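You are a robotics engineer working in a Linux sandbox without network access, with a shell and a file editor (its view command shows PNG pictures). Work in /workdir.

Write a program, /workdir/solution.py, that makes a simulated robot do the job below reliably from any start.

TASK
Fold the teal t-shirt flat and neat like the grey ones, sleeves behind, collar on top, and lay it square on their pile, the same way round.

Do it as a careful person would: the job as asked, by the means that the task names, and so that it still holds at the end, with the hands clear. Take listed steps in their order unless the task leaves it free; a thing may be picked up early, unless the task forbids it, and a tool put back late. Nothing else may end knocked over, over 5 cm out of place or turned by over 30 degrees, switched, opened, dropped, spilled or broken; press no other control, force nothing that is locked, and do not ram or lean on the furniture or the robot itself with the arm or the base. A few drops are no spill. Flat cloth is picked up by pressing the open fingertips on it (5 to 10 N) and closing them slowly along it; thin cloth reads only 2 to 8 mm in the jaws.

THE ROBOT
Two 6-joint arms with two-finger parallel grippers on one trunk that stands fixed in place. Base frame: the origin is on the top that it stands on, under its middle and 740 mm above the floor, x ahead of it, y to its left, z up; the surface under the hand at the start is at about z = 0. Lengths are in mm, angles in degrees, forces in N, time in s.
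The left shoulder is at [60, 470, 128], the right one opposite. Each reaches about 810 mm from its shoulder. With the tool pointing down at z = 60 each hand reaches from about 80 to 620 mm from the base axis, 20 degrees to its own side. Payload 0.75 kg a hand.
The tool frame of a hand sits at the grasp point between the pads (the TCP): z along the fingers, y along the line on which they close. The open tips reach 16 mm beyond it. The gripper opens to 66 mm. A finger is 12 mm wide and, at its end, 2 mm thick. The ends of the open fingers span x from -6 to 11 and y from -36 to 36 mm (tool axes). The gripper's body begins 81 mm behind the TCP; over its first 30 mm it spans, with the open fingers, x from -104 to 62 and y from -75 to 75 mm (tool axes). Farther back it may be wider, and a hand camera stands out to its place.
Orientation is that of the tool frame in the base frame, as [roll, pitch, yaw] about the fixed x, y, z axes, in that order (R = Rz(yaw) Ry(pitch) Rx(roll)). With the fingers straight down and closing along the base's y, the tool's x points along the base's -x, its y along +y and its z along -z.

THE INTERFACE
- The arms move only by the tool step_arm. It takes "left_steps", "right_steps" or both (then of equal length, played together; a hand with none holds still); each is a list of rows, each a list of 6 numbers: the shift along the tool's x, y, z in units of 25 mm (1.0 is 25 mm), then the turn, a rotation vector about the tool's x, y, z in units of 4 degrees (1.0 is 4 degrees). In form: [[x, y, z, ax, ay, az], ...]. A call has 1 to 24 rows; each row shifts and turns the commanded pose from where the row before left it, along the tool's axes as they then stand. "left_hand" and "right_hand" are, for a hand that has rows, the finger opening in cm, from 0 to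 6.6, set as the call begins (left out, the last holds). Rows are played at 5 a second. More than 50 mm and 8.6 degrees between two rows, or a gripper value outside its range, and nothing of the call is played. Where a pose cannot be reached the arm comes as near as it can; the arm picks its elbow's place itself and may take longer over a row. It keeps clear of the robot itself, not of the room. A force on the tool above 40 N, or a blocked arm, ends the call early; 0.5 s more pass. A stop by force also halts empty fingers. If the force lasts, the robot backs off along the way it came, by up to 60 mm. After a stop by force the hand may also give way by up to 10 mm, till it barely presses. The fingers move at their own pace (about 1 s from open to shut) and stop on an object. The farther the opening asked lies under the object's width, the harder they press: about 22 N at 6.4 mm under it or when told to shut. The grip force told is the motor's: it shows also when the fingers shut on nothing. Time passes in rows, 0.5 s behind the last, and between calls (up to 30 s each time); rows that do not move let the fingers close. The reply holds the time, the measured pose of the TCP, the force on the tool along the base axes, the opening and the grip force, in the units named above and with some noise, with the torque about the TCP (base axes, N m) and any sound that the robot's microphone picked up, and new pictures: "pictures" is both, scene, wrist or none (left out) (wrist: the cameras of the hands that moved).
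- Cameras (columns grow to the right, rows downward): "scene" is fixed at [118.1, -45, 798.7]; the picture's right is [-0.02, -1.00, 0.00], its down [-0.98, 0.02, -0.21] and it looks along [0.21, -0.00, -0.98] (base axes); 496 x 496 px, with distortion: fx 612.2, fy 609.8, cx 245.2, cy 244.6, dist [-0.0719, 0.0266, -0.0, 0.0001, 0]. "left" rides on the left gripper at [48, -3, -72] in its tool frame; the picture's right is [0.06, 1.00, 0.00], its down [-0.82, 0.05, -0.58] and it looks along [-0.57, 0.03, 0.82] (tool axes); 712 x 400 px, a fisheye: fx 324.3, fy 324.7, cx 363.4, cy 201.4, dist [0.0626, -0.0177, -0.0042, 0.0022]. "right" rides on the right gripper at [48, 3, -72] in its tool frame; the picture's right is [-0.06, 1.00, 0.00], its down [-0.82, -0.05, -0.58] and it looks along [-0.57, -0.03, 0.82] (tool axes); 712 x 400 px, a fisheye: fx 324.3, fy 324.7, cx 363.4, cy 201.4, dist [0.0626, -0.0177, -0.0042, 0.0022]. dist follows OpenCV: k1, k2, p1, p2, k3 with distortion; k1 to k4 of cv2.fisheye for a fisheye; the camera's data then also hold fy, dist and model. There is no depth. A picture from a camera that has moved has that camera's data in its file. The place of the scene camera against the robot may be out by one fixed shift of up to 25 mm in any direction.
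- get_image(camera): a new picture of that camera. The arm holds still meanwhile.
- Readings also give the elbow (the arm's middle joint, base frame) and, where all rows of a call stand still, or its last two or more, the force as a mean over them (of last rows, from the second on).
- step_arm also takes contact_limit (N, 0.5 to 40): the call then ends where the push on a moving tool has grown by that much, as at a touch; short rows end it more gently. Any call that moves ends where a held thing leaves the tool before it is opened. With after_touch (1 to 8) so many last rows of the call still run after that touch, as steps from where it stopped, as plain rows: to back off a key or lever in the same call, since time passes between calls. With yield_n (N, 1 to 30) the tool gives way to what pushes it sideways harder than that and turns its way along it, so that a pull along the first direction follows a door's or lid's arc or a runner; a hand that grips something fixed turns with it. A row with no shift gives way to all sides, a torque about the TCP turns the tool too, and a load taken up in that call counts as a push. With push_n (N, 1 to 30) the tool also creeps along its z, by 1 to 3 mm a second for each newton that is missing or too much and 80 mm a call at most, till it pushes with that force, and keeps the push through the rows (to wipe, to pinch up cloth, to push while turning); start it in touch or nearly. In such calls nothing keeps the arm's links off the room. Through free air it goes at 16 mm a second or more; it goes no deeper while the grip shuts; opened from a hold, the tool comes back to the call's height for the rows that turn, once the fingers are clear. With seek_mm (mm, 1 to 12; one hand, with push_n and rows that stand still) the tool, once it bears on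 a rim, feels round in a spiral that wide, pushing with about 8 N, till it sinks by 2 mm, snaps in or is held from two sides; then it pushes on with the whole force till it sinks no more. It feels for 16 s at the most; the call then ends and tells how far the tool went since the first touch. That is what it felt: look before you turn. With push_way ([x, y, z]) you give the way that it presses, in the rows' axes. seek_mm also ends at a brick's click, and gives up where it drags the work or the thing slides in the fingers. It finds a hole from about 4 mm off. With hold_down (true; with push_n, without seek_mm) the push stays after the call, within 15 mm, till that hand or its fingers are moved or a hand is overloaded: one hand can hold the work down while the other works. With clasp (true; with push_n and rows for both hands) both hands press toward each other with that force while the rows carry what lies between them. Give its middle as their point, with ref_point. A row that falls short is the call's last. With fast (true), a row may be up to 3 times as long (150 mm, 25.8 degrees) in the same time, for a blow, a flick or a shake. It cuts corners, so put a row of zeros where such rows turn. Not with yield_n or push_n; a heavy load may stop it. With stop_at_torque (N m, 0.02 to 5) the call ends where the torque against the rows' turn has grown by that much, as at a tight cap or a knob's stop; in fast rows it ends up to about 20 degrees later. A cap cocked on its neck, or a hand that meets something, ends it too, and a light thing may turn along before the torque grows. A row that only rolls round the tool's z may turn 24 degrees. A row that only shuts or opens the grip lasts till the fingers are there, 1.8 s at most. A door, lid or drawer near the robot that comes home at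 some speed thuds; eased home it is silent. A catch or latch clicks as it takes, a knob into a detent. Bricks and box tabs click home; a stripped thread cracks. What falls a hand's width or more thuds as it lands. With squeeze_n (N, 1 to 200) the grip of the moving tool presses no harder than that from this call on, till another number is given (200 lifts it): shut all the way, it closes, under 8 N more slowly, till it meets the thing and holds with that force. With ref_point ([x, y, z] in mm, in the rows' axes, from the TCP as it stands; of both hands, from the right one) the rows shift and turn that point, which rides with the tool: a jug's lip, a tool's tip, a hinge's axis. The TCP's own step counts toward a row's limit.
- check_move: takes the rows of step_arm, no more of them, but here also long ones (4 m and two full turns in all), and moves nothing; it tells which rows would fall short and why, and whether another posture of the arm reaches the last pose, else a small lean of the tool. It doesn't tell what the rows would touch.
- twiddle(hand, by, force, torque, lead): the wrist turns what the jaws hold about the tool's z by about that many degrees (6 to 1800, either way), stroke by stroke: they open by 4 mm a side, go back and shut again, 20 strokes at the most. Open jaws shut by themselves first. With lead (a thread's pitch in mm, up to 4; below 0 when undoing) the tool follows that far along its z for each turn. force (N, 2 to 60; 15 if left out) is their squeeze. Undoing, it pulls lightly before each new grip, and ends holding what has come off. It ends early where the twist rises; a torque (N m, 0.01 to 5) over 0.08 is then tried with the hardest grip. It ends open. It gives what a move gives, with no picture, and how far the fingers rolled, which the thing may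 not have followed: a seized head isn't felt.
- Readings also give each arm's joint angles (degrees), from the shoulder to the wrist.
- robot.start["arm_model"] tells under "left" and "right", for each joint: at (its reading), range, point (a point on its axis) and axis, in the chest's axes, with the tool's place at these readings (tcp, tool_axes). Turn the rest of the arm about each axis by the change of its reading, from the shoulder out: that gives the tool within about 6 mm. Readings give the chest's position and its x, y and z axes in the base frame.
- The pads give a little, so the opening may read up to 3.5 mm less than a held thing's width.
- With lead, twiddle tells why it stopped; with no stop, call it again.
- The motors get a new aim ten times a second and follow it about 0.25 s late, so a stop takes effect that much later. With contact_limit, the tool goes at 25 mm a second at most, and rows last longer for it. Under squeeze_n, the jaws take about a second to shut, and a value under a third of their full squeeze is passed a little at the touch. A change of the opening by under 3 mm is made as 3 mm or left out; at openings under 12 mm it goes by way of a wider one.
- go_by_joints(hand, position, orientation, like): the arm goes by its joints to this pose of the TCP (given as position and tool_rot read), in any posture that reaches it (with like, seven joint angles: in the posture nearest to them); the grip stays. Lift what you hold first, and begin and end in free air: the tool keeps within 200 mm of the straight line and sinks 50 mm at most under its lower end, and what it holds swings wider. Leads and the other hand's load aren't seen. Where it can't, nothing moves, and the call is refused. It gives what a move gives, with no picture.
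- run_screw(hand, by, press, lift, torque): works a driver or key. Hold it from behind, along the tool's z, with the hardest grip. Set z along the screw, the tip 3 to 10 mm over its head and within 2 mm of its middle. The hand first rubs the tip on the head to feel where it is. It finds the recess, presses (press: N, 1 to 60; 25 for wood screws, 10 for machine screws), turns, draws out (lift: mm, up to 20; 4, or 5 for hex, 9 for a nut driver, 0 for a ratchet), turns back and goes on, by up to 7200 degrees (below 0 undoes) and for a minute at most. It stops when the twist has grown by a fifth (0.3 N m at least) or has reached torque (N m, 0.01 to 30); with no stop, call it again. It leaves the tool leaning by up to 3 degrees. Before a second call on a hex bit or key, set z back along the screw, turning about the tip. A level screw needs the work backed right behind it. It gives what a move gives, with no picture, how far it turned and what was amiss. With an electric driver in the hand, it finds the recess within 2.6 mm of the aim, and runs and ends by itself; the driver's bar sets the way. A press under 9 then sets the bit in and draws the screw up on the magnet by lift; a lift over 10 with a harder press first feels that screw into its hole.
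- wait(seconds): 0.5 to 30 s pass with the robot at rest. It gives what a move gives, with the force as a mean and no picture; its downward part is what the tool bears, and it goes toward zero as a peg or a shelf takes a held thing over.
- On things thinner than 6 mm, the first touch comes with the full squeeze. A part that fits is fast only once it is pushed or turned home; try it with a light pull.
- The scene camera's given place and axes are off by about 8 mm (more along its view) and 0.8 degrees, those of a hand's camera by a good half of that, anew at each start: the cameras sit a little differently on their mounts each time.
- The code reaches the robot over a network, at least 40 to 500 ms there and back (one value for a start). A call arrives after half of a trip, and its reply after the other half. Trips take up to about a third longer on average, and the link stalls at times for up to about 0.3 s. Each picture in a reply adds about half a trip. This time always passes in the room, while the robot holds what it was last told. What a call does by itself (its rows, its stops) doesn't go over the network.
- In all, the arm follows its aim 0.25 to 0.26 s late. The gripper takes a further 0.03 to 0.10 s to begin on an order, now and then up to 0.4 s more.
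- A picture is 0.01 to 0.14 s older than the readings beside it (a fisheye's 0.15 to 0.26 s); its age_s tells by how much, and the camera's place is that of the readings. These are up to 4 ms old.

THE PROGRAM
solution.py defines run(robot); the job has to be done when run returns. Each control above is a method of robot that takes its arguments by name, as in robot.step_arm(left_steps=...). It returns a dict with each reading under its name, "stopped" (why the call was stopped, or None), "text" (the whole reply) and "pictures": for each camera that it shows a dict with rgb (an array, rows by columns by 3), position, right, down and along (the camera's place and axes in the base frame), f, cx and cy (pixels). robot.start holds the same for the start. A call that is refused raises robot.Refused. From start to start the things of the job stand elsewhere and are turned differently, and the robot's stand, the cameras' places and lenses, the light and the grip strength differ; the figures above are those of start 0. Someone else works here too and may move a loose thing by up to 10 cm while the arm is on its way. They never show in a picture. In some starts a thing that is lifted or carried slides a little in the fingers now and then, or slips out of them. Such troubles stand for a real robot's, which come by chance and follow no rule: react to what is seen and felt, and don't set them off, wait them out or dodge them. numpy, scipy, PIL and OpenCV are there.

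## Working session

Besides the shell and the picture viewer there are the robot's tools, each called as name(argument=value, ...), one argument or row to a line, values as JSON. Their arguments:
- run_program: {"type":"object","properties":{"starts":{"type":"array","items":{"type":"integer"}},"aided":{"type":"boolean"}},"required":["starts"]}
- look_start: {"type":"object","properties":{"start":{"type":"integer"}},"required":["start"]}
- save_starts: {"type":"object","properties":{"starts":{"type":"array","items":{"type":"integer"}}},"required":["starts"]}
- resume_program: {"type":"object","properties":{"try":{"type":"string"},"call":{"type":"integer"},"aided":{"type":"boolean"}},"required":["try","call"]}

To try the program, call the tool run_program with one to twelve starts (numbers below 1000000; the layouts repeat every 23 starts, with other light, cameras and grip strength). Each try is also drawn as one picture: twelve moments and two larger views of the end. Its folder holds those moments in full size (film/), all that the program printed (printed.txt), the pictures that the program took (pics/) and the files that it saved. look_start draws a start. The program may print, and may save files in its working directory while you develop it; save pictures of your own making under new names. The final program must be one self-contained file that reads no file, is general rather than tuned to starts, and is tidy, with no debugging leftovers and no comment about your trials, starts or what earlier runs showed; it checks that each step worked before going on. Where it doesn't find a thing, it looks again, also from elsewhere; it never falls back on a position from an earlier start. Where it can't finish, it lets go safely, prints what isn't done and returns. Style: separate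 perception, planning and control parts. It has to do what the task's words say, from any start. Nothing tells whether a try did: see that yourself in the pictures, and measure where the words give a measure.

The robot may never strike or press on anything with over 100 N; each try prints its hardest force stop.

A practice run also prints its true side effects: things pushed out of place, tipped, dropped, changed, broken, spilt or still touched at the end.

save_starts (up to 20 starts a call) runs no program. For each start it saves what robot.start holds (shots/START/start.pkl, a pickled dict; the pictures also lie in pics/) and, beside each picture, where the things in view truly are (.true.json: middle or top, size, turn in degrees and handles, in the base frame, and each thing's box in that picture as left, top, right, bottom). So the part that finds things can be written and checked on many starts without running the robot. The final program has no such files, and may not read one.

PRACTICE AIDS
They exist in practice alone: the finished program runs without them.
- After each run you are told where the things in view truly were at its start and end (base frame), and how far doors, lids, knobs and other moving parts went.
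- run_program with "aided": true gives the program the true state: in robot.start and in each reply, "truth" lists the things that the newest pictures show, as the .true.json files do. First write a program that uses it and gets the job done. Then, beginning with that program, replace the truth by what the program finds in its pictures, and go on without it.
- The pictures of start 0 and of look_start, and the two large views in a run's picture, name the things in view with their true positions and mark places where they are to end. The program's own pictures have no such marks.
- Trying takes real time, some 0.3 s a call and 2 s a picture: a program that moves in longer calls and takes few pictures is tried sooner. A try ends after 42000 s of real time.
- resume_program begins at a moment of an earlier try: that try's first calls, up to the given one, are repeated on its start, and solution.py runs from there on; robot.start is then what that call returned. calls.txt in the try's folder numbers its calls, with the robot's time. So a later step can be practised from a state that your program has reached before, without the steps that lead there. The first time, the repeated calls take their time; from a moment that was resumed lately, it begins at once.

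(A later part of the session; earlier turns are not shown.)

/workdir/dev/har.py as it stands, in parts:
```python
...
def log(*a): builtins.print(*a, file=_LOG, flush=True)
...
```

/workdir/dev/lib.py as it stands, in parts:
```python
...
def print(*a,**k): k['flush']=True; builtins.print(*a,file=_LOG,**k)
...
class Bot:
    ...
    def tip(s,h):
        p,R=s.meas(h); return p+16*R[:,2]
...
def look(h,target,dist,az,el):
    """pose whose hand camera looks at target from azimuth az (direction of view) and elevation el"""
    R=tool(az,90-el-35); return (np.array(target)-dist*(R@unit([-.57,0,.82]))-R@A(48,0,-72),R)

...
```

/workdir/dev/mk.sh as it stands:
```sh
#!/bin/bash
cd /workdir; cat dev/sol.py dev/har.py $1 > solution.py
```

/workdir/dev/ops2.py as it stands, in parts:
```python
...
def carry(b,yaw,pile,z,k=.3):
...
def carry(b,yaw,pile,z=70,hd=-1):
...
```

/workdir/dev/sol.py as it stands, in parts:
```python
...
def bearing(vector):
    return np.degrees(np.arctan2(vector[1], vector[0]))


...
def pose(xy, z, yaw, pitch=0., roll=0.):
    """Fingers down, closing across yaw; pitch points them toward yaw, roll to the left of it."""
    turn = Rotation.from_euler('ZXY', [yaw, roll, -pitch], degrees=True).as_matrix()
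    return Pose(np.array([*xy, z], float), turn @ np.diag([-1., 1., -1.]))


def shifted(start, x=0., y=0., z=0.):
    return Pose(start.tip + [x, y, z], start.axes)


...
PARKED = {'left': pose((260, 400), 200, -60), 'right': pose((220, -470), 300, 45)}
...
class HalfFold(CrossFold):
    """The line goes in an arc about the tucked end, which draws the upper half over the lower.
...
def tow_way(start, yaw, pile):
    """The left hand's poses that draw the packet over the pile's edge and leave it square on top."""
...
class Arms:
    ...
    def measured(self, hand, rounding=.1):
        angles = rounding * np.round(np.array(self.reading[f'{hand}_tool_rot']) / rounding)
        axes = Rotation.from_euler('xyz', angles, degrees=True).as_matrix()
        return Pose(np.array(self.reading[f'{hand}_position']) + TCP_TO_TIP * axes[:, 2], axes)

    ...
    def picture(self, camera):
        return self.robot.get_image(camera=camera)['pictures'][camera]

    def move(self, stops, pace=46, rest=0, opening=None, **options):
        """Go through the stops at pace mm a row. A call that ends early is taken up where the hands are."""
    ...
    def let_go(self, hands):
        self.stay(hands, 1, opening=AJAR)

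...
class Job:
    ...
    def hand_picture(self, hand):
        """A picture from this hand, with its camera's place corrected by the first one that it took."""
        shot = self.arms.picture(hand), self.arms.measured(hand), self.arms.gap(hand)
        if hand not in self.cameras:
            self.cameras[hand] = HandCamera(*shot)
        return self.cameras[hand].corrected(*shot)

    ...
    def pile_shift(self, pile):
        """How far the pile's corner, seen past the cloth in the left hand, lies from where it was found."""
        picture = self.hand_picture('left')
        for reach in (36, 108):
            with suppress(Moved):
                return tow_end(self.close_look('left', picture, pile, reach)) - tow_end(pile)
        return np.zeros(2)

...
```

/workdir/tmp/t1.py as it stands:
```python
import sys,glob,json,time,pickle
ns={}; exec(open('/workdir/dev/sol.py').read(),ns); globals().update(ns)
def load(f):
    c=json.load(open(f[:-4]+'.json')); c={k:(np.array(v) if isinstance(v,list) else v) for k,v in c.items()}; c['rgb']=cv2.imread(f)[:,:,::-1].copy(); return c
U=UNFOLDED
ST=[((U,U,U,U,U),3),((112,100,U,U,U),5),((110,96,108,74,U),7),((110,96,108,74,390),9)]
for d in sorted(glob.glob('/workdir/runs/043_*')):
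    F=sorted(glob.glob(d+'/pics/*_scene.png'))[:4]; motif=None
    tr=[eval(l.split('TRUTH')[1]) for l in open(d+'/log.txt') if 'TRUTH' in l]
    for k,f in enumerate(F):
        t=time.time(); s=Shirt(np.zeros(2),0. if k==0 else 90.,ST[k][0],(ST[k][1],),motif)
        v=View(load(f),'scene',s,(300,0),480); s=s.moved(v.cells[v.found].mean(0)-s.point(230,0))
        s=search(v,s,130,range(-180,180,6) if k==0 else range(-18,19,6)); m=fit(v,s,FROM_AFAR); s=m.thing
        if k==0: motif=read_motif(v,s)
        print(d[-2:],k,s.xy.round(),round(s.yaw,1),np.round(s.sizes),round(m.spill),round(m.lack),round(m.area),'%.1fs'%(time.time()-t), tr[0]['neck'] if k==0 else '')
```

```bash
cd /workdir && cat dev/har.py; cat dev/ed.py; cat dev/t1.py | head -30; cat dev/t2.py | head -30; cat dev/fake.py | head -80; tail -14 runs/056_start184/calls.txt | cut -c1-200
```

```text
# ======================= development harness (not part of the final program) =======================
import builtins, sys, time, traceback, pickle
_LOG = sys.stdout if 'fake' in sys.argv[0] else open('log.txt', 'w')
def log(*a): builtins.print(*a, file=_LOG, flush=True)
_S = dict(n=0, pic=0, t0=time.time(), job=None, truth=None)
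def _who():
    names = [f.name for f in traceback.extract_stack() if not f.name.startswith(('_', '<')) and f.name not in ('run', 'do', 'move', 'call', 'main', 'stay')]
    return '/'.join(names[-2:])
def _truth(r):
    o = []
    for t in r.get('truth', []):
        if 'grey' in t['name']: o.append(f"GREY {t['centre']} {t['yaw']}")
        elif t['name'].startswith('teal'): o.append('TRUTH ' + str({k: v for k, v in t.items() if k not in ('name', 'box')}).replace('.0,', ',').replace('.0]', ']'))
    for l in sorted(o):
        if l not in (_S['truth'] or []): log('   ', l)
    if o: _S['truth'] = o
class _Spy:
    def __init__(s, r): s.r = r; s.start = r.start; s.Refused = r.Refused; _truth(r.start)
    def __getattr__(s, name):
        def call(**k):
            r = getattr(s.r, name)(**k); _S['n'] += 1
            o = f"[{_S['n']}] {_who()} {name if name != 'step_arm' else len(k.get('left_steps') or k.get('right_steps'))} t={r.get('clock')} rt={time.time() - _S['t0']:.0f}"
            if name == 'step_arm':
                for h in HANDS:
                    if h + '_steps' in k:
                        R = Rotation.from_euler('xyz', r[h + '_tool_rot'], degrees=True).as_matrix()
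                        o += f" | {h[0]} {np.round(np.array(r[h + '_position']) + 16 * R[:, 2]).astype(int)} F={np.round(r[h + '_force']).astype(int)} gap={r[h + '_finger_gap']} gf={r[h + '_gripper_force']} sl={np.degrees(R[2, 1]):.1f} M={np.array(r[h + '_moment']) @ R[:, 0]:.2f}"
                for ln in r.get('text', '').split('\n'):
                    if not ln.startswith(('left_', 'right_', 'clock', 'chest', 'left joints', 'right joints')): o += '\n    TEXT ' + ln[:300]
            log(o); _truth(r); return r
        return call
_fit = fit
def fit(view, thing, doubt):
    m = _fit(view, thing, doubt); t = m.thing; _S['pic'] += 1
    log(f"    FIT {_S['pic']} {type(t).__name__} xy={t.xy.round()} yaw={t.yaw:.1f} sizes={[round(v) for v in t.sizes]} spill={m.spill:.0f} lack={m.lack:.0f} area={m.area:.0f} mis={misfit(m):.3f}")
    if misfit(m) < .06 or 'survey' not in _who():
        im = np.clip(view.rgb[:, :, ::-1] * np.where(view.seen, 1.25, .6)[..., None], 0, 255).astype(np.uint8)
        P = np.dstack([view.cells, np.full(view.cells.shape[:2], view.z)]).reshape(-1, 3)
        ins = (view.distance(t, P) < 0).reshape(view.seen.shape)
        im[view.found & ~ndimage.binary_erosion(view.found)] = (255, 255, 255); im[ins & ~ndimage.binary_erosion(ins, border_value=1)] = (0, 0, 255)
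        c = len(im) // 2; im = im[::-1, ::-1].copy(); cv2.drawMarker(im, (c, c), (0, 255, 255), 0, 8)
        cv2.imwrite(f"fit{_S['pic']:03d}_{_S['n']:03d}_{_who().split('/')[0]}.jpg", im)
    return m
_close = Job.close_look
def _close_look(self, hand, picture, thing, *a):
    t = _close(self, hand, picture, thing, *a); c = self.arms.measured(hand).tip[:2]
    log(f"    NEAR {hand} tip at uv={t.local(c).round()} expected {thing.local(c).round()}"); return t
Job.close_look = _close_look
_eo = edge_offset
def edge_offset(packet, pile):
    e = _eo(packet, pile); log(f'    OFFSET {e:.0f} neck {pile.local(packet.xy).round()} yaw {wrapped(packet.yaw - pile.yaw):.1f}'); return e
_hc = HandCamera.__init__
def _hc_init(self, *a): _hc(self, *a); log('    CAMERA', self.shift.round(1))
HandCamera.__init__ = _hc_init
def _variant():
    import fcntl, os
    if _LOG is sys.stdout: return os.environ.get('V', '')
    with open('/workdir/tmp/queue.txt', 'r+') as f:
        fcntl.flock(f, fcntl.LOCK_EX); L = f.read().split('\n'); f.seek(0); f.truncate(); f.write('\n'.join(L[1:]))
    return L[0]
_run = run
def run(robot):
    v = _variant()
    if v: log('VARIANT', v); print('variant', v); exec(v, globals())
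    try: _run(_Spy(robot))
    except Exception: log(traceback.format_exc()); raise
s=open('/workdir/dev/sol.py').read()
def rep(a,b):
    global s
    assert s.count(a)==1,(s.count(a),a); s=s.replace(a,b); open('/workdir/dev/sol.py','w').write(s)
def span(a,b,new):
    global s
    assert s.count(a)==1,(s.count(a),a); i=s.index(a); j=s.index(b,i+1); s=s[:i]+new+s[j:]; open('/workdir/dev/sol.py','w').write(s)
import sys,glob,re,json,numpy as np,cv2
sys.path.insert(0,'/workdir/dev'); from sol import *
def load(f):
    p=json.load(open(f[:-4]+'.json')); p['rgb']=cv2.imread(f)[:,:,::-1]; p['position']=np.array(p['position']); return p
def overlay(view,t):
    im = np.clip(view.rgb[:, :, ::-1] * np.where(view.seen, 1.25, .8)[..., None], 0, 255).astype(np.uint8)
    P = np.dstack([view.cells, np.full(view.cells.shape[:2], view.z)]).reshape(-1, 3)
    ins = (view.distance(t, P) < 0).reshape(view.seen.shape)
    im[view.found & ~ndimage.binary_erosion(view.found)] = (255, 255, 255); im[ins & ~ndimage.binary_erosion(ins, border_value=1)] = (0, 0, 255)
    c = len(im) // 2; im = im[::-1, ::-1].copy(); cv2.drawMarker(im, (c, c), (0, 255, 255), 0, 8); return im
if __name__=='__main__':
  I=[]
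  for d in sorted(glob.glob('/workdir/runs/045_*')):
    L=open(d+'/log.txt').read(); T=L[L.index('tow/let_go'):]
    tips=[np.array(list(map(float,m.split()))) for m in re.findall(r'\] tow \d+ .*\| l \[([^\]]*)\]',T)]
    G=[(np.array(eval(a)[:2]),float(b)) for a,b in re.findall(r'GREY (\[[^\]]*31.0\]) (\S+)',L)]
    tr=eval(re.findall(r'TRUTH (.*)',L)[-1]); fl=np.array(max(tr['corners'],key=lambda p:p[0]+p[1])[:2])
    m=re.findall(r'Pile xy=\[([^\]]*)\] yaw=(\S+)',L)[-1]; pile=Pile(np.array(list(map(float,m[0].split()))),float(m[1])); first=pile
    F=sorted(glob.glob(d+'/pics/*_left.png'))[-4:-2]; o=''; ims=[]
    for f,tip,reach in zip(F,tips[1:3],(96,30)):
        v=View(load(f),SHUT_FINGERS,pile,tip[:2],150); mt=fit(v,search(v,pile,reach,[0]),FROM_NEAR); pile=mt.thing
        o+=f" {(pile.point(115,95)-first.point(115,95)).round()} {pile.yaw:.0f} m{misfit(mt):.2f}"; ims.append(overlay(v,pile))
    I.append(np.vstack(ims))
    print(d[-3:],'hover',(first.point(115,95)-G[0][0]-[113,97]).round(),o,'drag',G[-1][0]-G[0][0],'| tip-fit',(tips[3][:2]-pile.point(115,95)).round(),'corner-slab',fl-G[-1][0],'corner-tip',fl-tips[3][:2])
  cv2.imwrite('/workdir/tmp/o.png',np.vstack([np.hstack(I[:6]),np.hstack(I[6:])]))
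import sys,glob,json,pickle,numpy as np,cv2
sys.path.insert(0,'/workdir/dev'); from sol import *; from t1 import load; from f1 import calls,loc
st=pickle.load(open('/workdir/shots/3/start.pkl','rb')); MOUNT={}
for h in HANDS:
    p=st['pictures'][h]; R=Rotation.from_euler('xyz',st[h+'_tool_rot'],degrees=True).as_matrix()
    MOUNT[h]=(R.T@np.array([p['right'],p['down'],p['along']]).T,R.T@(p['position']-np.array(st[h+'_position']))-[0,0,16])
def hand_of(p,h):
    R=np.array([p['right'],p['down'],p['along']]).T@MOUNT[h][0].T; return Pose(p['position']-R@MOUNT[h][1],R)
if __name__=='__main__':
  I=[]; T=[]
  for d in sorted(glob.glob('/workdir/runs/04[67]_*')):
    o=d[-3:]; S={}
    for h in HANDS:
        F=sorted(glob.glob(f'{d}/pics/*_{h}.png'))[:4]; sh=[]
        for f in F:
            p=load(f); at=hand_of(p,h); c=HandCamera(p,at,66); sh.append(c.shift)
            if f==F[0]:
                q=c.corrected(p,at,66); im=np.clip(p['rgb'][:,:,::-1]*1.4,0,255).astype(np.uint8).copy()
                for t,s in zip(q['fingertips'],(-1,1)): cv2.polylines(im,[(t+np.array(FINGER_END)*[s,1]).round().astype(np.int32)],False,(0,0,255))
                I.append(im[90:220,170:560])
        S[h]=np.median(sh,0)@MOUNT[h][0].T; o+=f" {h[0]} {S[h].round(1)} dev {np.abs(sh-np.median(sh,0)).max(1).round(1)}"
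    C=calls(d); g=[c['lg'] for c in C if c['name']=='pinch/stroke' and 'lg' in c][2:]
    k=next(i for i,c in enumerate(C) if 'r' in c and c['r'][2]>380); sv=next(c for c in C[k:] if c['fits']); sz=min(sv['fits'],key=lambda f:f[3])[2]
    print(o,'edge',sz[:2],'lgap %.1f'%np.mean(g)); T.append([*S['left'],*S['right'],*sz[:2],np.mean(g)])
  print(np.corrcoef(np.transpose(T))[6:,:6].round(2),np.mean(T,0).round(1),np.std(T,0).round(1))
  cv2.imwrite('/workdir/tmp/o.png',np.vstack([np.hstack(I[i:i+4]) for i in range(20,44,4)]))
"""dry run with drawn pictures: S=start python3 dev/fake.py"""
import sys, json, pickle, os, numpy as np, cv2
from scipy.spatial.transform import Rotation as Rot
os.makedirs('/workdir/tmp/fake',exist_ok=True); os.chdir('/workdir/tmp/fake'); os.system('rm -f *.jpg')
import types; M=types.ModuleType('solution'); sys.modules['solution']=M; exec(open('/workdir/solution.py').read(),M.__dict__)
L={}; exec(open('/workdir/dev/lib.py').read(),L)
class Fake:
    class Refused(Exception): pass
    def __init__(s,start=int(os.environ.get('S',13))):
        s.start=pickle.load(open(f'/workdir/shots/{start}/start.pkl','rb'))
        T=json.load(open(f'/workdir/shots/{start}/pics/000_left.true.json'))['things']
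        n,a,l,_,yaw=L['shirt_frame'](T[0]); P=([t['centre'] for t in T if 'grey' in t['name']]+[[430,408,31]])[0]
        c=M.DistanceMap.cells(); s.motif=M.DistanceMap((abs(c[...,0]-207)<25)&(abs(c[...,1])<22))
        s.shirt=M.Shirt(n,yaw,M.FLAT.sizes,(3,),s.motif); s.pile=M.Pile(np.array(P[:2],float),1.); s.k=0
        s.p={h:(np.array(s.start[h+'_position']),L['tool'](0)) for h in M.HANDS}; s.t=0; s.gap={h:66 for h in M.HANDS}; s.far=False
    def reply(s):
        r=dict(s.start); r['clock']=round(s.t,1); r['text']='clock'
        for h,(p,R) in s.p.items(): r[h+'_position']=list(p.round(1)); r[h+'_tool_rot']=list(Rot.from_matrix(R).as_euler('xyz',degrees=True)); r[h+'_finger_gap']=s.gap[h]
        return r
    def step_arm(s,**k):
        n=0;o=''
        for h in s.p:
            if h+'_hand' in k:
                assert h+'_steps' in k
                if h=='left' and s.gap[h]<9 and k[h+'_hand']>1 and s.far:
                    s.k+=1; s.far=False
                    st,xy,yaw=[(M.ONE_SIDE,(250,-348),92),(M.STRIP,(262,-348),92),(M.TUCKED,(262,-328),93),(M.ON_PILE,s.pile.point(-112,float(os.environ.get('E',0))),1),(M.ON_PILE,s.pile.point(-112,0),1)][min(4,s.k-1)]
                    s.shirt=M.Shirt(np.array(xy,float),yaw,st.sizes,(st.level,),s.motif)
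                s.gap[h]=max(6.6 if np.random.rand()>float(os.environ.get('MISS',0)) else 0,k[h+'_hand']*10)
            p,R=s.p[h]; Q=[]; cl=999; po=999; assert len(k.get(h+'_steps',[0]))in range(1,25)
            for row in k.get(h+'_steps',[]):
                row=np.array(row); assert np.linalg.norm(row[:3])<=2.001 and np.linalg.norm(row[3:])<=2.15,row
                p=p+R@row[:3]*25; R=R@Rot.from_rotvec(row[3:]*4,degrees=True).as_matrix(); Q.append(L['joints'](h,p,R)); at=M.Pose(p+16*R[:,2],R)
                cl=min(cl,(at.tip+M.GRIPPER_CORNERS@R.T)[:,2].min()); po=min(po,M.mast_clearance(h,at))
                if h=='left' and s.gap[h]<9 and (at.tip[2]>80 or s.k>=4): s.far=True
            s.p[h]=(p,R); n=max(n,len(Q))
            if Q and (np.abs(Q)[:,3].max()>160 or np.max(Q,0)[4]>118 or np.abs(Q)[:,5].max()>165 or cl<30 or po<40): o+=f" {h[0]} j5 {np.abs(Q)[:,3].max():.0f} j6 {np.max(Q,0)[4]:.0f} j7 {np.min(Q,0)[5]:.0f}..{np.max(Q,0)[5]:.0f} clear {cl:.0f} pole {po:.0f}"
        s.t+=n*.2+.6
        if o: print('WARN',o)
        return s.reply()
    def get_image(s,camera):
        c=dict(s.start['pictures'][camera]); E=Rot.from_rotvec([.5,-.4,.4],degrees=True).as_matrix(); eye=c['position']+[22,-15,8]
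        if camera!='scene':
            p0=np.array(s.start[camera+'_position']); R0=L['rpy'](s.start[camera+'_tool_rot']); p,R=s.p[camera]; D=R@R0.T
            c['position']=p+D@(c['position']-p0)
            for a in('right','down','along'): c[a]=D@c[a]
            E=Rot.from_rotvec([3,-2.5,2],degrees=True).as_matrix(); tip=p+16*R[:,2]; cs=R@np.array([4,-5,3]); eye=tip+E@(c['position']+cs-tip)+[0,0,3]
            print('    true uv',s.shirt.local(tip[:2]).round(),s.pile.local(tip[:2]).round())
        H,W=c['rgb'].shape[:2]; v,u=np.mgrid[:H,:W]; x=(u-c['cx'])/c['f']; y=(v-c['cy'])/c['fy']; r=np.hypot(x,y)+1e-9; k=c['dist']
        t=np.linspace(0,1.4 if camera!='scene' else .7,300); rr=t*np.polyval([*k[3::-1],1],t*t) if camera!='scene' else np.tan(t)*np.polyval([k[1],k[0],1],np.tan(t)**2)
        th=np.interp(r,rr,t); d=np.stack([np.sin(th)*x/r,np.sin(th)*y/r,np.cos(th)],-1)@np.array([c['right'],c['down'],c['along']])@E.T
        hit=lambda z:eye[:2]+d[...,:2]*(z-eye[2])/np.minimum(d[...,2:],-1e-3)
        im=np.zeros((H,W,3),np.uint8); im[:]=(150,125,65)
        for z in (5,20,38): im[s.pile.distance(hit(z))<0]=(95,95,95)
        q=s.pile.local(hit(41)); im[(abs(np.hypot(q[...,0]+115,q[...,1])-60)<2)&(q[...,0]>-115)]=(70,70,70)
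        z=s.shirt.levels[0]; im[M.replace(s.shirt,motif=None).distance(hit(z))<0]=(190,180,160); im[s.shirt.distance(hit(z))<0]=(60,95,97)
        if camera!='scene':
            g=s.gap[camera]; T=np.column_stack(M.project({**c,'position':c['position']+cs},tip+np.array([[11,-g/2,0],[11,g/2,0]])@R.T)[:2])
            for t,sd in zip(T,(-1,1)): cv2.fillPoly(im,[(t+np.array(M.FINGER_END+[(40,300),(400,300),(400,70),(170,70)])*[sd,1]).astype(np.int32)],(30,28,28))
        c['rgb']=im; r=s.reply(); r['pictures']={camera:c}; return r
    def wait(s,**k): return s.reply()
M.run(Fake())
86 151.1 s step_arm
87 155.4 s step_arm
88 157.1 s step_arm
89 161.8 s step_arm
90 163.2 s step_arm
91 168.8 s step_arm
92 170.4 s step_arm
93 175.8 s step_arm
94 176.1 s get_image
95 177.6 s step_arm
96 178.8 s step_arm
97 180.2 s step_arm
98 182.3 s step_arm
99 182.6 s get_image
```

View /workdir/runs/056_start184/film.png

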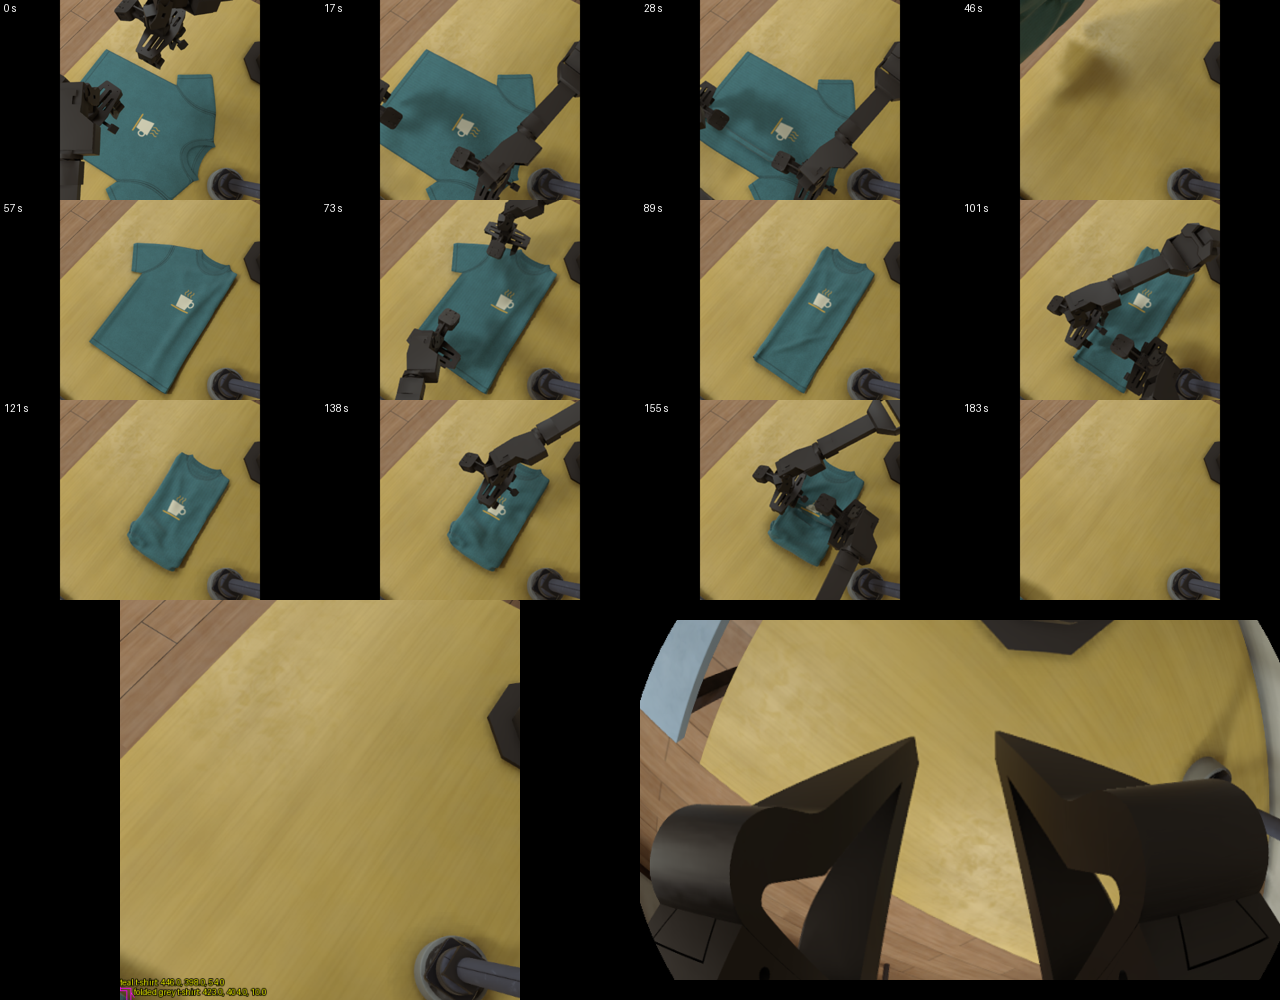

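```bash
cd /workdir && cat > dev/x_watch.py <<'E'

WATCH = pose((290, 170), 265, -90, -58)
_fp = Job.pile_from_above
def _pfa(self, spot):
    r = _fp(self, spot)
    if r and np.linalg.norm(r.xy - spot) <= 40:
        self.look({'right': WATCH}); log('REFERENCE')
        self.arms.move([{'right': PARKED['right']}])
    return r
Job.pile_from_above = _pfa
def _leave(self):
    return [{'right': shifted(self.carry()[-1].stops[-1]['right'], y=-10, z=60)}, {'right': pose((330, -330), 230, -90)}]
HalfFold.leave = _leave
def _tow(self, yaw, pile):
    start = self.arms.measured('left').tip[:2]
    way = tow_way(start, yaw, pile)
    log('WAY', [[*np.round(s.tip).tolist(), round(bearing(s.axes[:, 0]) - 90, 1)] for s in way], 'START', start.round().tolist(), round(yaw, 1), 'PILE', pile.xy.round(1).tolist(), round(pile.yaw, 1))
    self.arms.picture('scene'); log('STATION', 99)
    done = 0
    for left in (9, 6, 4, 2):
        self.carry([{'left': step} for step in way[done:-left]], 30); done = len(way) - left
        if left == 9: self.look({'right': WATCH})
        else: self.hand_picture('right')
        log('STATION', left)
    shift = self.pile_shift(pile)
    self.arms.move([{'left': shifted(way[-1], *(shift - np.clip(shift / 3, -6, 6)))}], pace=20)
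    self.hand_picture('right'); log('STATION', 0)
    self.arms.let_go(['left'])
    self.arms.move([{'left': shifted(self.arms.aim['left'], x=10, z=70)}], pace=30)
    return shift
Job.tow = _tow
_insp = Job.inspect
def _inspect(self, *a):
    try: _insp(self, *a)
    finally: self.hand_picture('right'); log('STATION', -1)
Job.inspect = _inspect
E
dev/mk.sh dev/x_watch.py; S=22 python3 dev/fake.py 2>&1 | grep -v "true uv\|FIT\|NEAR" | cut -c1-230 | tail -52; python3 - <<'E'
import pickle
s=pickle.load(open('/workdir/shots/3/start.pkl','rb'))
m=s['arm_model']['right']
print([j['range'] for j in m['joints']] if 'joints' in m else m)
E
```

```text
[89] make/take_hold 13 t=125.4 rt=9 | l [ 159 -104  101] F=[1 0 0] gap=66.0 gf=0.0 sl=-7.9 M=-0.02 | r [318 -98 102] F=[0 0 0] gap=66.0 gf=0.1 sl=-0.0 M=-0.02
WARN  l j5 17 j6 87 j7 90..90 clear 131 pole 26
[90] home_in/look 3 t=126.6 rt=9 | l [ 159 -104   58] F=[1 0 0] gap=66.0 gf=0.0 sl=-2.0 M=-0.02 | r [318 -98  59] F=[0 0 0] gap=66.0 gf=0.1 sl=-0.0 M=-0.02
[91] hand_picture/picture get_image t=126.6 rt=9
[92] hand_picture/picture get_image t=126.6 rt=9
WARN  l j5 16 j6 88 j7 89..89 clear 109 pole 27
[93] take_hold/pinch 2 t=127.6 rt=10 | l [ 158 -106   32] F=[1 0 0] gap=62.0 gf=0.0 sl=-0.0 M=-0.02 | r [319 -99  33] F=[0 0 0] gap=62.0 gf=0.1 sl=-0.0 M=-0.02
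WARN  l j5 16 j6 86 j7 89..90 clear 90 pole 29
[94] pinch/settle 2 t=128.6 rt=10 | l [ 162 -106   14] F=[1 0 0] gap=62.0 gf=0.0 sl=-0.0 M=-0.02 | r [318 -99  14] F=[0 0 0] gap=62.0 gf=0.1 sl=-0.0 M=-0.02
WARN  l j5 16 j6 85 j7 90..90 clear 90 pole 30
[95] take_hold/pinch 6 t=130.4 rt=10 | l [ 162 -106   14] F=[1 0 0] gap=62.0 gf=0.0 sl=-0.0 M=-0.02 | r [318 -99  14] F=[0 0 0] gap=62.0 gf=0.1 sl=-0.0 M=-0.02
WARN  l j5 16 j6 85 j7 90..90 clear 90 pole 30
[96] take_hold/pinch 6 t=132.2 rt=10 | l [ 162 -106   14] F=[1 0 0] gap=62.0 gf=0.0 sl=-0.0 M=-0.02 | r [318 -99  14] F=[0 0 0] gap=62.0 gf=0.1 sl=-0.0 M=-0.02
WARN  l j5 16 j6 85 j7 90..90 clear 90 pole 30
[97] take_hold/pinch 6 t=134.0 rt=10 | l [ 162 -106   14] F=[1 0 0] gap=62.0 gf=0.0 sl=-0.0 M=-0.02 | r [318 -99  14] F=[0 0 0] gap=62.0 gf=0.1 sl=-0.0 M=-0.02
WARN  l j5 16 j6 85 j7 90..90 clear 91 pole 30
[98] pinch/stroke 6 t=135.8 rt=10 | l [ 162 -106   15] F=[1 0 0] gap=6.6 gf=0.0 sl=-0.0 M=-0.02 | r [318 -99  15] F=[0 0 0] gap=6.6 gf=0.1 sl=-0.0 M=-0.02
WARN  l j5 16 j6 88 j7 89..89 clear 112 pole 28
[99] make/take_hold 2 t=136.8 rt=10 | l [ 159 -102   57] F=[1 0 0] gap=6.6 gf=0.0 sl=-1.0 M=-0.02 | r [318 -95  57] F=[0 0 0] gap=6.6 gf=0.1 sl=-0.0 M=-0.02
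WARN  l j5 22 j6 90 j7 88..96 clear 89 pole 29
[100] make/carry 19 t=141.2 rt=10 | l [179 213  46] F=[1 0 0] gap=6.6 gf=0.0 sl=-21.5 M=-0.02 | r [338 220  46] F=[0 0 0] gap=6.6 gf=0.1 sl=39.1 M=-0.02
[101] fold/let_go 1 t=142.0 rt=10 | r [338 220  46] F=[0 0 0] gap=26.0 gf=0.1 sl=39.1 M=-0.02
[102] fold 24 t=147.4 rt=10 | r [ 332 -247  221] F=[0 0 0] gap=26.0 gf=0.1 sl=-0.3 M=-0.06
[103] fold 2 t=148.4 rt=10 | r [ 331 -330  242] F=[0 0 0] gap=26.0 gf=0.1 sl=0.0 M=-0.06
WAY [[189.0, 229.0, 35.0, np.float64(85.3)], [200.0, 246.0, 47.0, np.float64(78.4)], [210.0, 262.0, 60.0, np.float64(71.9)], [220.0, 278.0, 72.0, np.float64(65.9)], [230.0, 295.0, 85.0, np.float64(60.4)], [241.0, 311.0, 97.0, np.f
[104] picture get_image t=148.4 rt=10
STATION 99
[105] carry 21 t=153.2 rt=10 | l [396 500 108] F=[1 0 0] gap=6.6 gf=0.0 sl=-19.6 M=0.01
[106] look 13 t=156.4 rt=10 | r [291 170 277] F=[0 0 0] gap=66.0 gf=0.1 sl=1.0 M=-0.04
[107] hand_picture/picture get_image t=156.4 rt=10
STATION 9
[108] carry 3 t=157.6 rt=10 | l [442 535 108] F=[1 0 0] gap=6.6 gf=0.0 sl=-19.6 M=0.02
[109] hand_picture/picture get_image t=157.6 rt=10
STATION 6
[110] carry 2 t=158.6 rt=10 | l [473 559 108] F=[1 0 0] gap=6.6 gf=0.0 sl=-19.6 M=0.02
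[111] hand_picture/picture get_image t=158.6 rt=10
STATION 4
[112] carry 2 t=159.6 rt=10 | l [504 582  91] F=[1 0 0] gap=6.6 gf=0.0 sl=-19.6 M=0.02
[113] hand_picture/picture get_image t=159.6 rt=10
STATION 2
[114] hand_picture/picture get_image t=159.6 rt=10
[115]  3 t=160.8 rt=10 | l [535 605  73] F=[1 0 0] gap=6.6 gf=0.0 sl=-18.7 M=0.02
[116] hand_picture/picture get_image t=160.8 rt=10
STATION 0
[117] let_go 1 t=161.6 rt=10 | l [535 605  73] F=[1 0 0] gap=26.0 gf=0.0 sl=-18.7 M=0.02
[118]  3 t=162.8 rt=10 | l [545 605 143] F=[1 0 0] gap=26.0 gf=0.0 sl=-4.9 M=0.02
[119] inspect/look 7 t=164.8 rt=10 | l [403 577 311] F=[1 0 0] gap=66.0 gf=0.0 sl=0.0 M=0.02
[120] hand_picture/picture get_image t=164.8 rt=11
    OFFSET 7 neck [-110.    1.] yaw 0.5
[121] hand_picture/picture get_image t=164.8 rt=11
STATION -1
The shirt is folded and lies on the pile.
{'at': [50.41, 7.97, 0.0, 72.76, 0.13, 100.22, 50.18], 'range': [[-175.0, 175.0], [-104.0, 70.0], [0.0, 0.0], [2.0, 178.0], [-175.0, 175.0], [-105.0, 126.0], [-175.0, 175.0]], 'point': [[60.0, -470.0, -48.0], [60.0, -470.0, 0.0], [60.0, -470.0, 0.0], [124.1, -392.5, 288.9], [249.9, -240.4, 321.1], [312.8, -164.3, 337.2], [311.5, -165.5, 232.4]], 'axis': [[0.0, 0.0, 1.0], [-0.7706, 0.6373, 0.0], [0.0, 0.0, 0.0], [-0.7706, 0.6373, 0.0], [0.629, 0.7606, 0.161], [-0.7708, 0.637, 0.0022], [-0.0123, -0.0115, -0.9999]], 'slides': [False, False, False, False, False, False, False], 'tcp': [310.4, -166.6, 137.5], 'tool_axes': [[-0.9999, -0.0035, 0.0115], [-0.0036, 0.9999, -0.0114], [-0.0115, -0.0115, -0.9999]]}
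```

```bash
cd /workdir && sed -i "s/        log('STATION', left)/        if left > 4: self.arms.picture('scene')\n        log('STATION', left)/; s/round(bearing(s.axes\[:, 0\]) - 90, 1)/round(float(bearing(s.axes[:, 0])) - 90, 1)/" dev/x_watch.py && dev/mk.sh dev/x_watch.py && S=12 python3 dev/fake.py 2>&1 | grep -v "true uv\|FIT\|NEAR" | cut -c1-900 | grep -A30 "^WAY" | head -30;  S=12 python3 dev/fake.py 2>&1 | grep -B6 -A4 REFERENCE | cut -c1-200
```

```text
WAY [[196.0, 223.0, 35.0, 84.8], [213.0, 233.0, 47.0, 77.0], [230.0, 243.0, 60.0, 69.3], [247.0, 253.0, 72.0, 61.8], [263.0, 263.0, 85.0, 54.6], [280.0, 274.0, 97.0, 47.8], [297.0, 284.0, 97.0, 41.4], [314.0, 294.0, 97.0, 35.6], [331.0, 304.0, 97.0, 30.3], [348.0, 314.0, 97.0, 25.6], [365.0, 324.0, 97.0, 21.3], [380.0, 336.0, 97.0, 18.2], [396.0, 348.0, 97.0, 15.5], [411.0, 360.0, 97.0, 13.1], [427.0, 372.0, 97.0, 11.0], [443.0, 384.0, 97.0, 9.2], [458.0, 396.0, 97.0, 7.5], [474.0, 408.0, 97.0, 6.1], [490.0, 420.0, 88.0, 4.9], [505.0, 432.0, 80.0, 3.8], [521.0, 444.0, 71.0, 2.9], [537.0, 456.0, 62.0, 2.1]] START [179.0, 213.0] 92.5 PILE [427.1, 354.5] 0.9
[104] picture get_image t=149.0 rt=10
STATION 99
[105] carry 15 t=152.6 rt=10 | l [393 348 109] F=[ 0 -1  0] gap=6.6 gf=0.0 sl=-19.6 M=0.01
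[106] look 13 t=155.8 rt=10 | r [291 170 277] F=[ 1 -1  0] gap=66.0 gf=0.1 sl=1.0 M=-0.06
[107] hand_picture/picture get_image t=155.8 rt=10
[108] picture get_image t=155.8 rt=10
STATION 9
[109] carry 3 t=157.0 rt=10 | l [439 384 109] F=[ 0 -1  0] gap=6.6 gf=0.0 sl=-19.6 M=0.01
[110] hand_picture/picture get_image t=157.0 rt=10
[111] picture get_image t=157.0 rt=10
STATION 6
[112] carry 2 t=158.0 rt=10 | l [471 408 109] F=[ 0 -1  0] gap=6.6 gf=0.0 sl=-19.6 M=0.02
[113] hand_picture/picture get_image t=158.0 rt=10
STATION 4
[114] carry 2 t=159.0 rt=10 | l [502 432  91] F=[ 0 -1  0] gap=6.6 gf=0.0 sl=-19.6 M=0.02
[115] hand_picture/picture get_image t=159.0 rt=10
STATION 2
[116] hand_picture/picture get_image t=159.0 rt=10
[117]  3 t=160.2 rt=10 | l [535 456  74] F=[ 0 -1  0] gap=6.6 gf=0.0 sl=-19.6 M=0.02
[118] hand_picture/picture get_image t=160.2 rt=11
STATION 0
[119] let_go 1 t=161.0 rt=11 | l [535 456  74] F=[ 0 -1  0] gap=26.0 gf=0.0 sl=-19.6 M=0.02
[120]  3 t=162.2 rt=11 | l [545 456 143] F=[ 0 -1  0] gap=26.0 gf=0.0 sl=-9.0 M=0.02
[121] inspect/look 7 t=164.2 rt=11 | l [397 430 311] F=[ 0 -1  0] gap=66.0 gf=0.0 sl=-0.0 M=0.02
[122] hand_picture/picture get_image t=164.2 rt=11
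    OFFSET 10 neck [-112.    1.] yaw 0.4
[123] hand_picture/picture get_image t=164.2 rt=11
STATION -1
The shirt is folded and lies on the pile.
    true uv [ 750. -174.] [-32.  73.]
[74] hand_picture/picture get_image t=101.4 rt=8
    FIT 30 Pile xy=[414. 342.] yaw=-0.9 sizes=[] spill=0 lack=0 area=55388 mis=0.000
[75] find_pile/look 21 t=106.2 rt=8 | r [291 170 277] F=[ 1 -1  0] gap=66.0 gf=0.1 sl=1.0 M=-0.06
    true uv [496. -55.] [-142. -186.]
[76] hand_picture/picture get_image t=106.2 rt=8
REFERENCE
[77] fold/find_pile 18 t=110.4 rt=8 | r [ 221 -470  312] F=[ 1 -1  0] gap=66.0 gf=0.1 sl=0.0 M=0.06
[78] find_pile/look 7 t=112.4 rt=8 | l [320 434  97] F=[ 0 -1  0] gap=66.0 gf=0.0 sl=-19.6 M=0.02
    true uv [758. -98.] [-109.   78.]
[79] hand_picture/picture get_image t=112.4 rt=9
```

run_program(
  starts=[161,169,170,171,173,174,175,178,179,181,183,184],
  aided=true,
)

```text
start 161: the program ran to its end; ended at 200 s after 115 calls; force stops 0; side effects: none; picture: runs/057_start161/film.png
truly, at the start (base frame, mm): teal t-shirt middle [317.0, -9.0, 2.0], its own corners (two of the hem, then the upper outer ends) [[592.0, -167.0, 2.0], [559.0, 196.0, 3.0], [166.0, 253.0, 3.0], [216.0, -294.0, 3.0]], the middle of its top edge [94.0, -29.0, 2.0], 100% lying open; folded grey t-shirt middle [430.0, 408.0, 31.0], turned 91.0 degrees; folded grey t-shirt middle [422.0, 403.0, 10.0], turned 89.0 degrees
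truly, at the end (base frame, mm): teal t-shirt middle [438.0, 412.0, 54.0], its own corners (two of the hem, then the upper outer ends) [[363.0, 406.0, 52.0], [391.0, 464.0, 51.0], [406.0, 362.0, 54.0], [393.0, 468.0, 60.0]], the middle of its top edge [323.0, 417.0, 49.0], 26% lying open; folded grey t-shirt middle [439.0, 414.0, 31.0], turned 89.0 degrees; folded grey t-shirt middle [423.0, 404.0, 10.0], turned 88.0 degrees
Not done: the shirt lies on the pile, but 30 mm off the pile's edge.

start 169: the program ran to its end; ended at 179 s after 105 calls; force stops 0; side effects: none; picture: runs/057_start169/film.png
truly, at the start (base frame, mm): teal t-shirt middle [293.0, -80.0, 2.0], its own corners (two of the hem, then the upper outer ends) [[580.0, -216.0, 2.0], [519.0, 143.0, 3.0], [122.0, 170.0, 3.0], [214.0, -371.0, 3.0]], the middle of its top edge [72.0, -117.0, 2.0], 100% lying open; folded grey t-shirt middle [430.0, 408.0, 31.0], turned 91.0 degrees; folded grey t-shirt middle [422.0, 403.0, 10.0], turned 89.0 degrees
truly, at the end (base frame, mm): teal t-shirt middle [444.0, 417.0, 55.0], its own corners (two of the hem, then the upper outer ends) [[393.0, 402.0, 53.0], [378.0, 471.0, 52.0], [403.0, 379.0, 55.0], [411.0, 473.0, 57.0]], the middle of its top edge [324.0, 437.0, 47.0], 27% lying open; folded grey t-shirt middle [431.0, 408.0, 31.0], turned 91.0 degrees; folded grey t-shirt middle [422.0, 403.0, 10.0], turned 89.0 degrees
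The shirt is folded and lies on the pile.

start 170: the program ran to its end; ended at 171 s after 113 calls; force stops 0; side effects: none; picture: runs/057_start170/film.png
truly, at the start (base frame, mm): teal t-shirt middle [307.0, -28.0, 2.0], its own corners (two of the hem, then the upper outer ends) [[571.0, -204.0, 2.0], [562.0, 161.0, 3.0], [173.0, 243.0, 3.0], [187.0, -306.0, 3.0]], the middle of its top edge [83.0, -34.0, 2.0], 100% lying open; folded grey t-shirt middle [430.0, 458.0, 31.0], turned 91.0 degrees; folded grey t-shirt middle [422.0, 453.0, 10.0], turned 89.0 degrees
truly, at the end (base frame, mm): teal t-shirt middle [441.0, 457.0, 53.0], its own corners (two of the hem, then the upper outer ends) [[326.0, 424.0, 52.0], [318.0, 462.0, 52.0], [403.0, 412.0, 51.0], [392.0, 508.0, 55.0]], the middle of its top edge [327.0, 460.0, 54.0], 27% lying open; folded grey t-shirt middle [430.0, 458.0, 31.0], turned 91.0 degrees; folded grey t-shirt middle [422.0, 453.0, 10.0], turned 89.0 degrees
The shirt is folded and lies on the pile.

start 171: the program ran to its end; ended at 184 s after 119 calls; force stops 0; side effects: none; picture: runs/057_start171/film.png
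truly, at the start (base frame, mm): teal t-shirt middle [296.0, -45.0, 2.0], its own corners (two of the hem, then the upper outer ends) [[599.0, -139.0, 2.0], [488.0, 208.0, 3.0], [92.0, 178.0, 2.0], [260.0, -345.0, 3.0]], the middle of its top edge [83.0, -113.0, 2.0], 100% lying open; folded grey t-shirt middle [430.0, 408.0, 31.0], turned 91.0 degrees; folded grey t-shirt middle [422.0, 403.0, 10.0], turned 89.0 degrees
truly, at the end (base frame, mm): teal t-shirt middle [446.0, 412.0, 56.0], its own corners (two of the hem, then the upper outer ends) [[439.0, 397.0, 58.0], [371.0, 469.0, 57.0], [390.0, 380.0, 56.0], [392.0, 457.0, 64.0]], the middle of its top edge [319.0, 398.0, 38.0], 28% lying open; folded grey t-shirt middle [443.0, 419.0, 31.0], turned 89.0 degrees; folded grey t-shirt middle [424.0, 406.0, 10.0], turned 88.0 degrees
The shirt is folded and lies on the pile.

start 173: the program ran to its end; ended at 225 s after 119 calls; force stops 0; side effects: none; picture: runs/057_start173/film.png
truly, at the start (base frame, mm): teal t-shirt middle [334.0, -126.0, 2.0], its own corners (two of the hem, then the upper outer ends) [[613.0, -277.0, 2.0], [571.0, 85.0, 3.0], [177.0, 132.0, 3.0], [240.0, -413.0, 3.0]], the middle of its top edge [111.0, -152.0, 2.0], 100% lying open; folded grey t-shirt middle [430.0, 358.0, 31.0], turned 91.0 degrees; folded grey t-shirt middle [422.0, 353.0, 10.0], turned 89.0 degrees
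truly, at the end (base frame, mm): teal t-shirt middle [434.0, 373.0, 55.0], its own corners (two of the hem, then the upper outer ends) [[389.0, 368.0, 50.0], [321.0, 394.0, 52.0], [382.0, 327.0, 57.0], [400.0, 444.0, 55.0]], the middle of its top edge [318.0, 376.0, 54.0], 25% lying open; folded grey t-shirt middle [431.0, 358.0, 31.0], turned 91.0 degrees; folded grey t-shirt middle [422.0, 353.0, 10.0], turned 89.0 degrees
Not done: the shirt lies on the pile, but 29 mm off the pile's edge.

start 174: the program ran to its end; ended at 183 s after 123 calls; force stops 0; side effects: none; picture: runs/057_start174/film.png
truly, at the start (base frame, mm): teal t-shirt middle [319.0, -33.0, 2.0], its own corners (two of the hem, then the upper outer ends) [[577.0, -217.0, 2.0], [580.0, 147.0, 3.0], [194.0, 242.0, 3.0], [190.0, -306.0, 3.0]], the middle of its top edge [95.0, -31.0, 2.0], 100% lying open; folded grey t-shirt middle [430.0, 408.0, 31.0], turned 91.0 degrees; folded grey t-shirt middle [422.0, 403.0, 10.0], turned 89.0 degrees
truly, at the end (base frame, mm): teal t-shirt middle [435.0, 412.0, 55.0], its own corners (two of the hem, then the upper outer ends) [[400.0, 425.0, 57.0], [330.0, 438.0, 56.0], [391.0, 376.0, 60.0], [397.0, 472.0, 54.0]], the middle of its top edge [316.0, 419.0, 51.0], 26% lying open; folded grey t-shirt middle [434.0, 411.0, 31.0], turned 91.0 degrees; folded grey t-shirt middle [422.0, 403.0, 10.0], turned 89.0 degrees
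The shirt is folded and lies on the pile.

start 175: the program ran to its end; ended at 190 s after 121 calls; force stops 0; side effects: none; picture: runs/057_start175/film.png
truly, at the start (base frame, mm): teal t-shirt middle [342.0, -54.0, 2.0], its own corners (two of the hem, then the upper outer ends) [[622.0, -204.0, 2.0], [578.0, 158.0, 3.0], [183.0, 203.0, 2.0], [249.0, -342.0, 3.0]], the middle of its top edge [120.0, -81.0, 2.0], 100% lying open; folded grey t-shirt middle [430.0, 358.0, 31.0], turned 91.0 degrees; folded grey t-shirt middle [422.0, 353.0, 10.0], turned 89.0 degrees
truly, at the end (base frame, mm): teal t-shirt middle [438.0, 357.0, 53.0], its own corners (two of the hem, then the upper outer ends) [[328.0, 318.0, 51.0], [319.0, 386.0, 52.0], [402.0, 323.0, 57.0], [377.0, 385.0, 53.0]], the middle of its top edge [321.0, 367.0, 51.0], 28% lying open; folded grey t-shirt middle [431.0, 358.0, 31.0], turned 91.0 degrees; folded grey t-shirt middle [422.0, 353.0, 10.0], turned 89.0 degrees
The shirt is folded and lies on the pile.

start 178: the program ran to its end; ended at 236 s after 145 calls; force stops 0; side effects: none; picture: runs/057_start178/film.png
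truly, at the start (base frame, mm): teal t-shirt middle [304.0, -27.0, 2.0], its own corners (two of the hem, then the upper outer ends) [[555.0, -220.0, 2.0], [571.0, 144.0, 3.0], [189.0, 253.0, 3.0], [165.0, -295.0, 3.0]], the middle of its top edge [80.0, -17.0, 2.0], 100% lying open; folded grey t-shirt middle [430.0, 458.0, 31.0], turned 91.0 degrees; folded grey t-shirt middle [422.0, 453.0, 10.0], turned 89.0 degrees
truly, at the end (base frame, mm): teal t-shirt middle [433.0, 452.0, 54.0], its own corners (two of the hem, then the upper outer ends) [[310.0, 436.0, 52.0], [357.0, 465.0, 57.0], [382.0, 406.0, 51.0], [402.0, 515.0, 56.0]], the middle of its top edge [324.0, 454.0, 49.0], 25% lying open; folded grey t-shirt middle [431.0, 458.0, 31.0], turned 91.0 degrees; folded grey t-shirt middle [422.0, 453.0, 10.0], turned 89.0 degrees
The shirt is folded and lies on the pile.

start 179: the program ran to its end; ended at 200 s after 119 calls; force stops 0; side effects: none; picture: runs/057_start179/film.png
truly, at the start (base frame, mm): teal t-shirt middle [316.0, -45.0, 2.0], its own corners (two of the hem, then the upper outer ends) [[591.0, -203.0, 2.0], [558.0, 160.0, 3.0], [165.0, 217.0, 3.0], [215.0, -330.0, 3.0]], the middle of its top edge [93.0, -65.0, 2.0], 100% lying open; folded grey t-shirt middle [430.0, 408.0, 31.0], turned 91.0 degrees; folded grey t-shirt middle [422.0, 403.0, 10.0], turned 89.0 degrees
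truly, at the end (base frame, mm): teal t-shirt middle [443.0, 413.0, 54.0], its own corners (two of the hem, then the upper outer ends) [[374.0, 409.0, 55.0], [373.0, 461.0, 59.0], [405.0, 366.0, 51.0], [387.0, 456.0, 63.0]], the middle of its top edge [326.0, 424.0, 43.0], 27% lying open; folded grey t-shirt middle [439.0, 414.0, 31.0], turned 90.0 degrees; folded grey t-shirt middle [423.0, 404.0, 10.0], turned 88.0 degrees
The shirt is folded and lies on the pile.

start 181: the program ran to its end; ended at 171 s after 115 calls; force stops 0; side effects: none; picture: runs/057_start181/film.png
truly, at the start (base frame, mm): teal t-shirt middle [310.0, -43.0, 2.0], its own corners (two of the hem, then the upper outer ends) [[591.0, -191.0, 2.0], [544.0, 171.0, 3.0], [149.0, 213.0, 3.0], [220.0, -332.0, 3.0]], the middle of its top edge [88.0, -72.0, 2.0], 100% lying open; folded grey t-shirt middle [380.0, 408.0, 31.0], turned 91.0 degrees; folded grey t-shirt middle [372.0, 403.0, 10.0], turned 89.0 degrees
truly, at the end (base frame, mm): teal t-shirt middle [386.0, 406.0, 54.0], its own corners (two of the hem, then the upper outer ends) [[317.0, 396.0, 51.0], [308.0, 435.0, 54.0], [349.0, 362.0, 51.0], [348.0, 460.0, 55.0]], the middle of its top edge [276.0, 424.0, 53.0], 27% lying open; folded grey t-shirt middle [381.0, 408.0, 31.0], turned 91.0 degrees; folded grey t-shirt middle [372.0, 403.0, 10.0], turned 89.0 degrees
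The shirt is folded and lies on the pile.

start 183: the program ran to its end; ended at 189 s after 125 calls; force stops 0; side effects: none; picture: runs/057_start183/film.png
truly, at the start (base frame, mm): teal t-shirt middle [294.0, 77.0, 2.0], its own corners (two of the hem, then the upper outer ends) [[582.0, -57.0, 2.0], [518.0, 302.0, 3.0], [121.0, 325.0, 3.0], [217.0, -215.0, 3.0]], the middle of its top edge [74.0, 38.0, 2.0], 100% lying open; folded grey t-shirt middle [430.0, 508.0, 31.0], turned 91.0 degrees; folded grey t-shirt middle [422.0, 503.0, 10.0], turned 89.0 degrees
truly, at the end (base frame, mm): teal t-shirt middle [438.0, 520.0, 55.0], its own corners (two of the hem, then the upper outer ends) [[379.0, 520.0, 50.0], [336.0, 546.0, 55.0], [390.0, 466.0, 53.0], [399.0, 571.0, 54.0]], the middle of its top edge [320.0, 526.0, 47.0], 25% lying open; folded grey t-shirt middle [431.0, 508.0, 31.0], turned 91.0 degrees; folded grey t-shirt middle [422.0, 503.0, 10.0], turned 89.0 degrees
Not done: the shirt lies on the pile, but 31 mm off the pile's edge.

start 184: the program ran to its end; ended at 191 s after 105 calls; force stops 0; side effects: none; picture: runs/057_start184/film.png
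truly, at the start (base frame, mm): teal t-shirt middle [317.0, -9.0, 2.0], its own corners (two of the hem, then the upper outer ends) [[592.0, -167.0, 2.0], [559.0, 196.0, 3.0], [166.0, 253.0, 3.0], [216.0, -294.0, 3.0]], the middle of its top edge [94.0, -29.0, 2.0], 100% lying open; folded grey t-shirt middle [430.0, 408.0, 31.0], turned 91.0 degrees; folded grey t-shirt middle [422.0, 403.0, 10.0], turned 89.0 degrees
truly, at the end (base frame, mm): teal t-shirt middle [434.0, 416.0, 54.0], its own corners (two of the hem, then the upper outer ends) [[375.0, 405.0, 54.0], [374.0, 475.0, 51.0], [387.0, 378.0, 62.0], [384.0, 479.0, 58.0]], the middle of its top edge [318.0, 419.0, 49.0], 27% lying open; folded grey t-shirt middle [436.0, 413.0, 31.0], turned 90.0 degrees; folded grey t-shirt middle [422.0, 404.0, 10.0], turned 89.0 degrees
The shirt is folded and lies on the pile.
```

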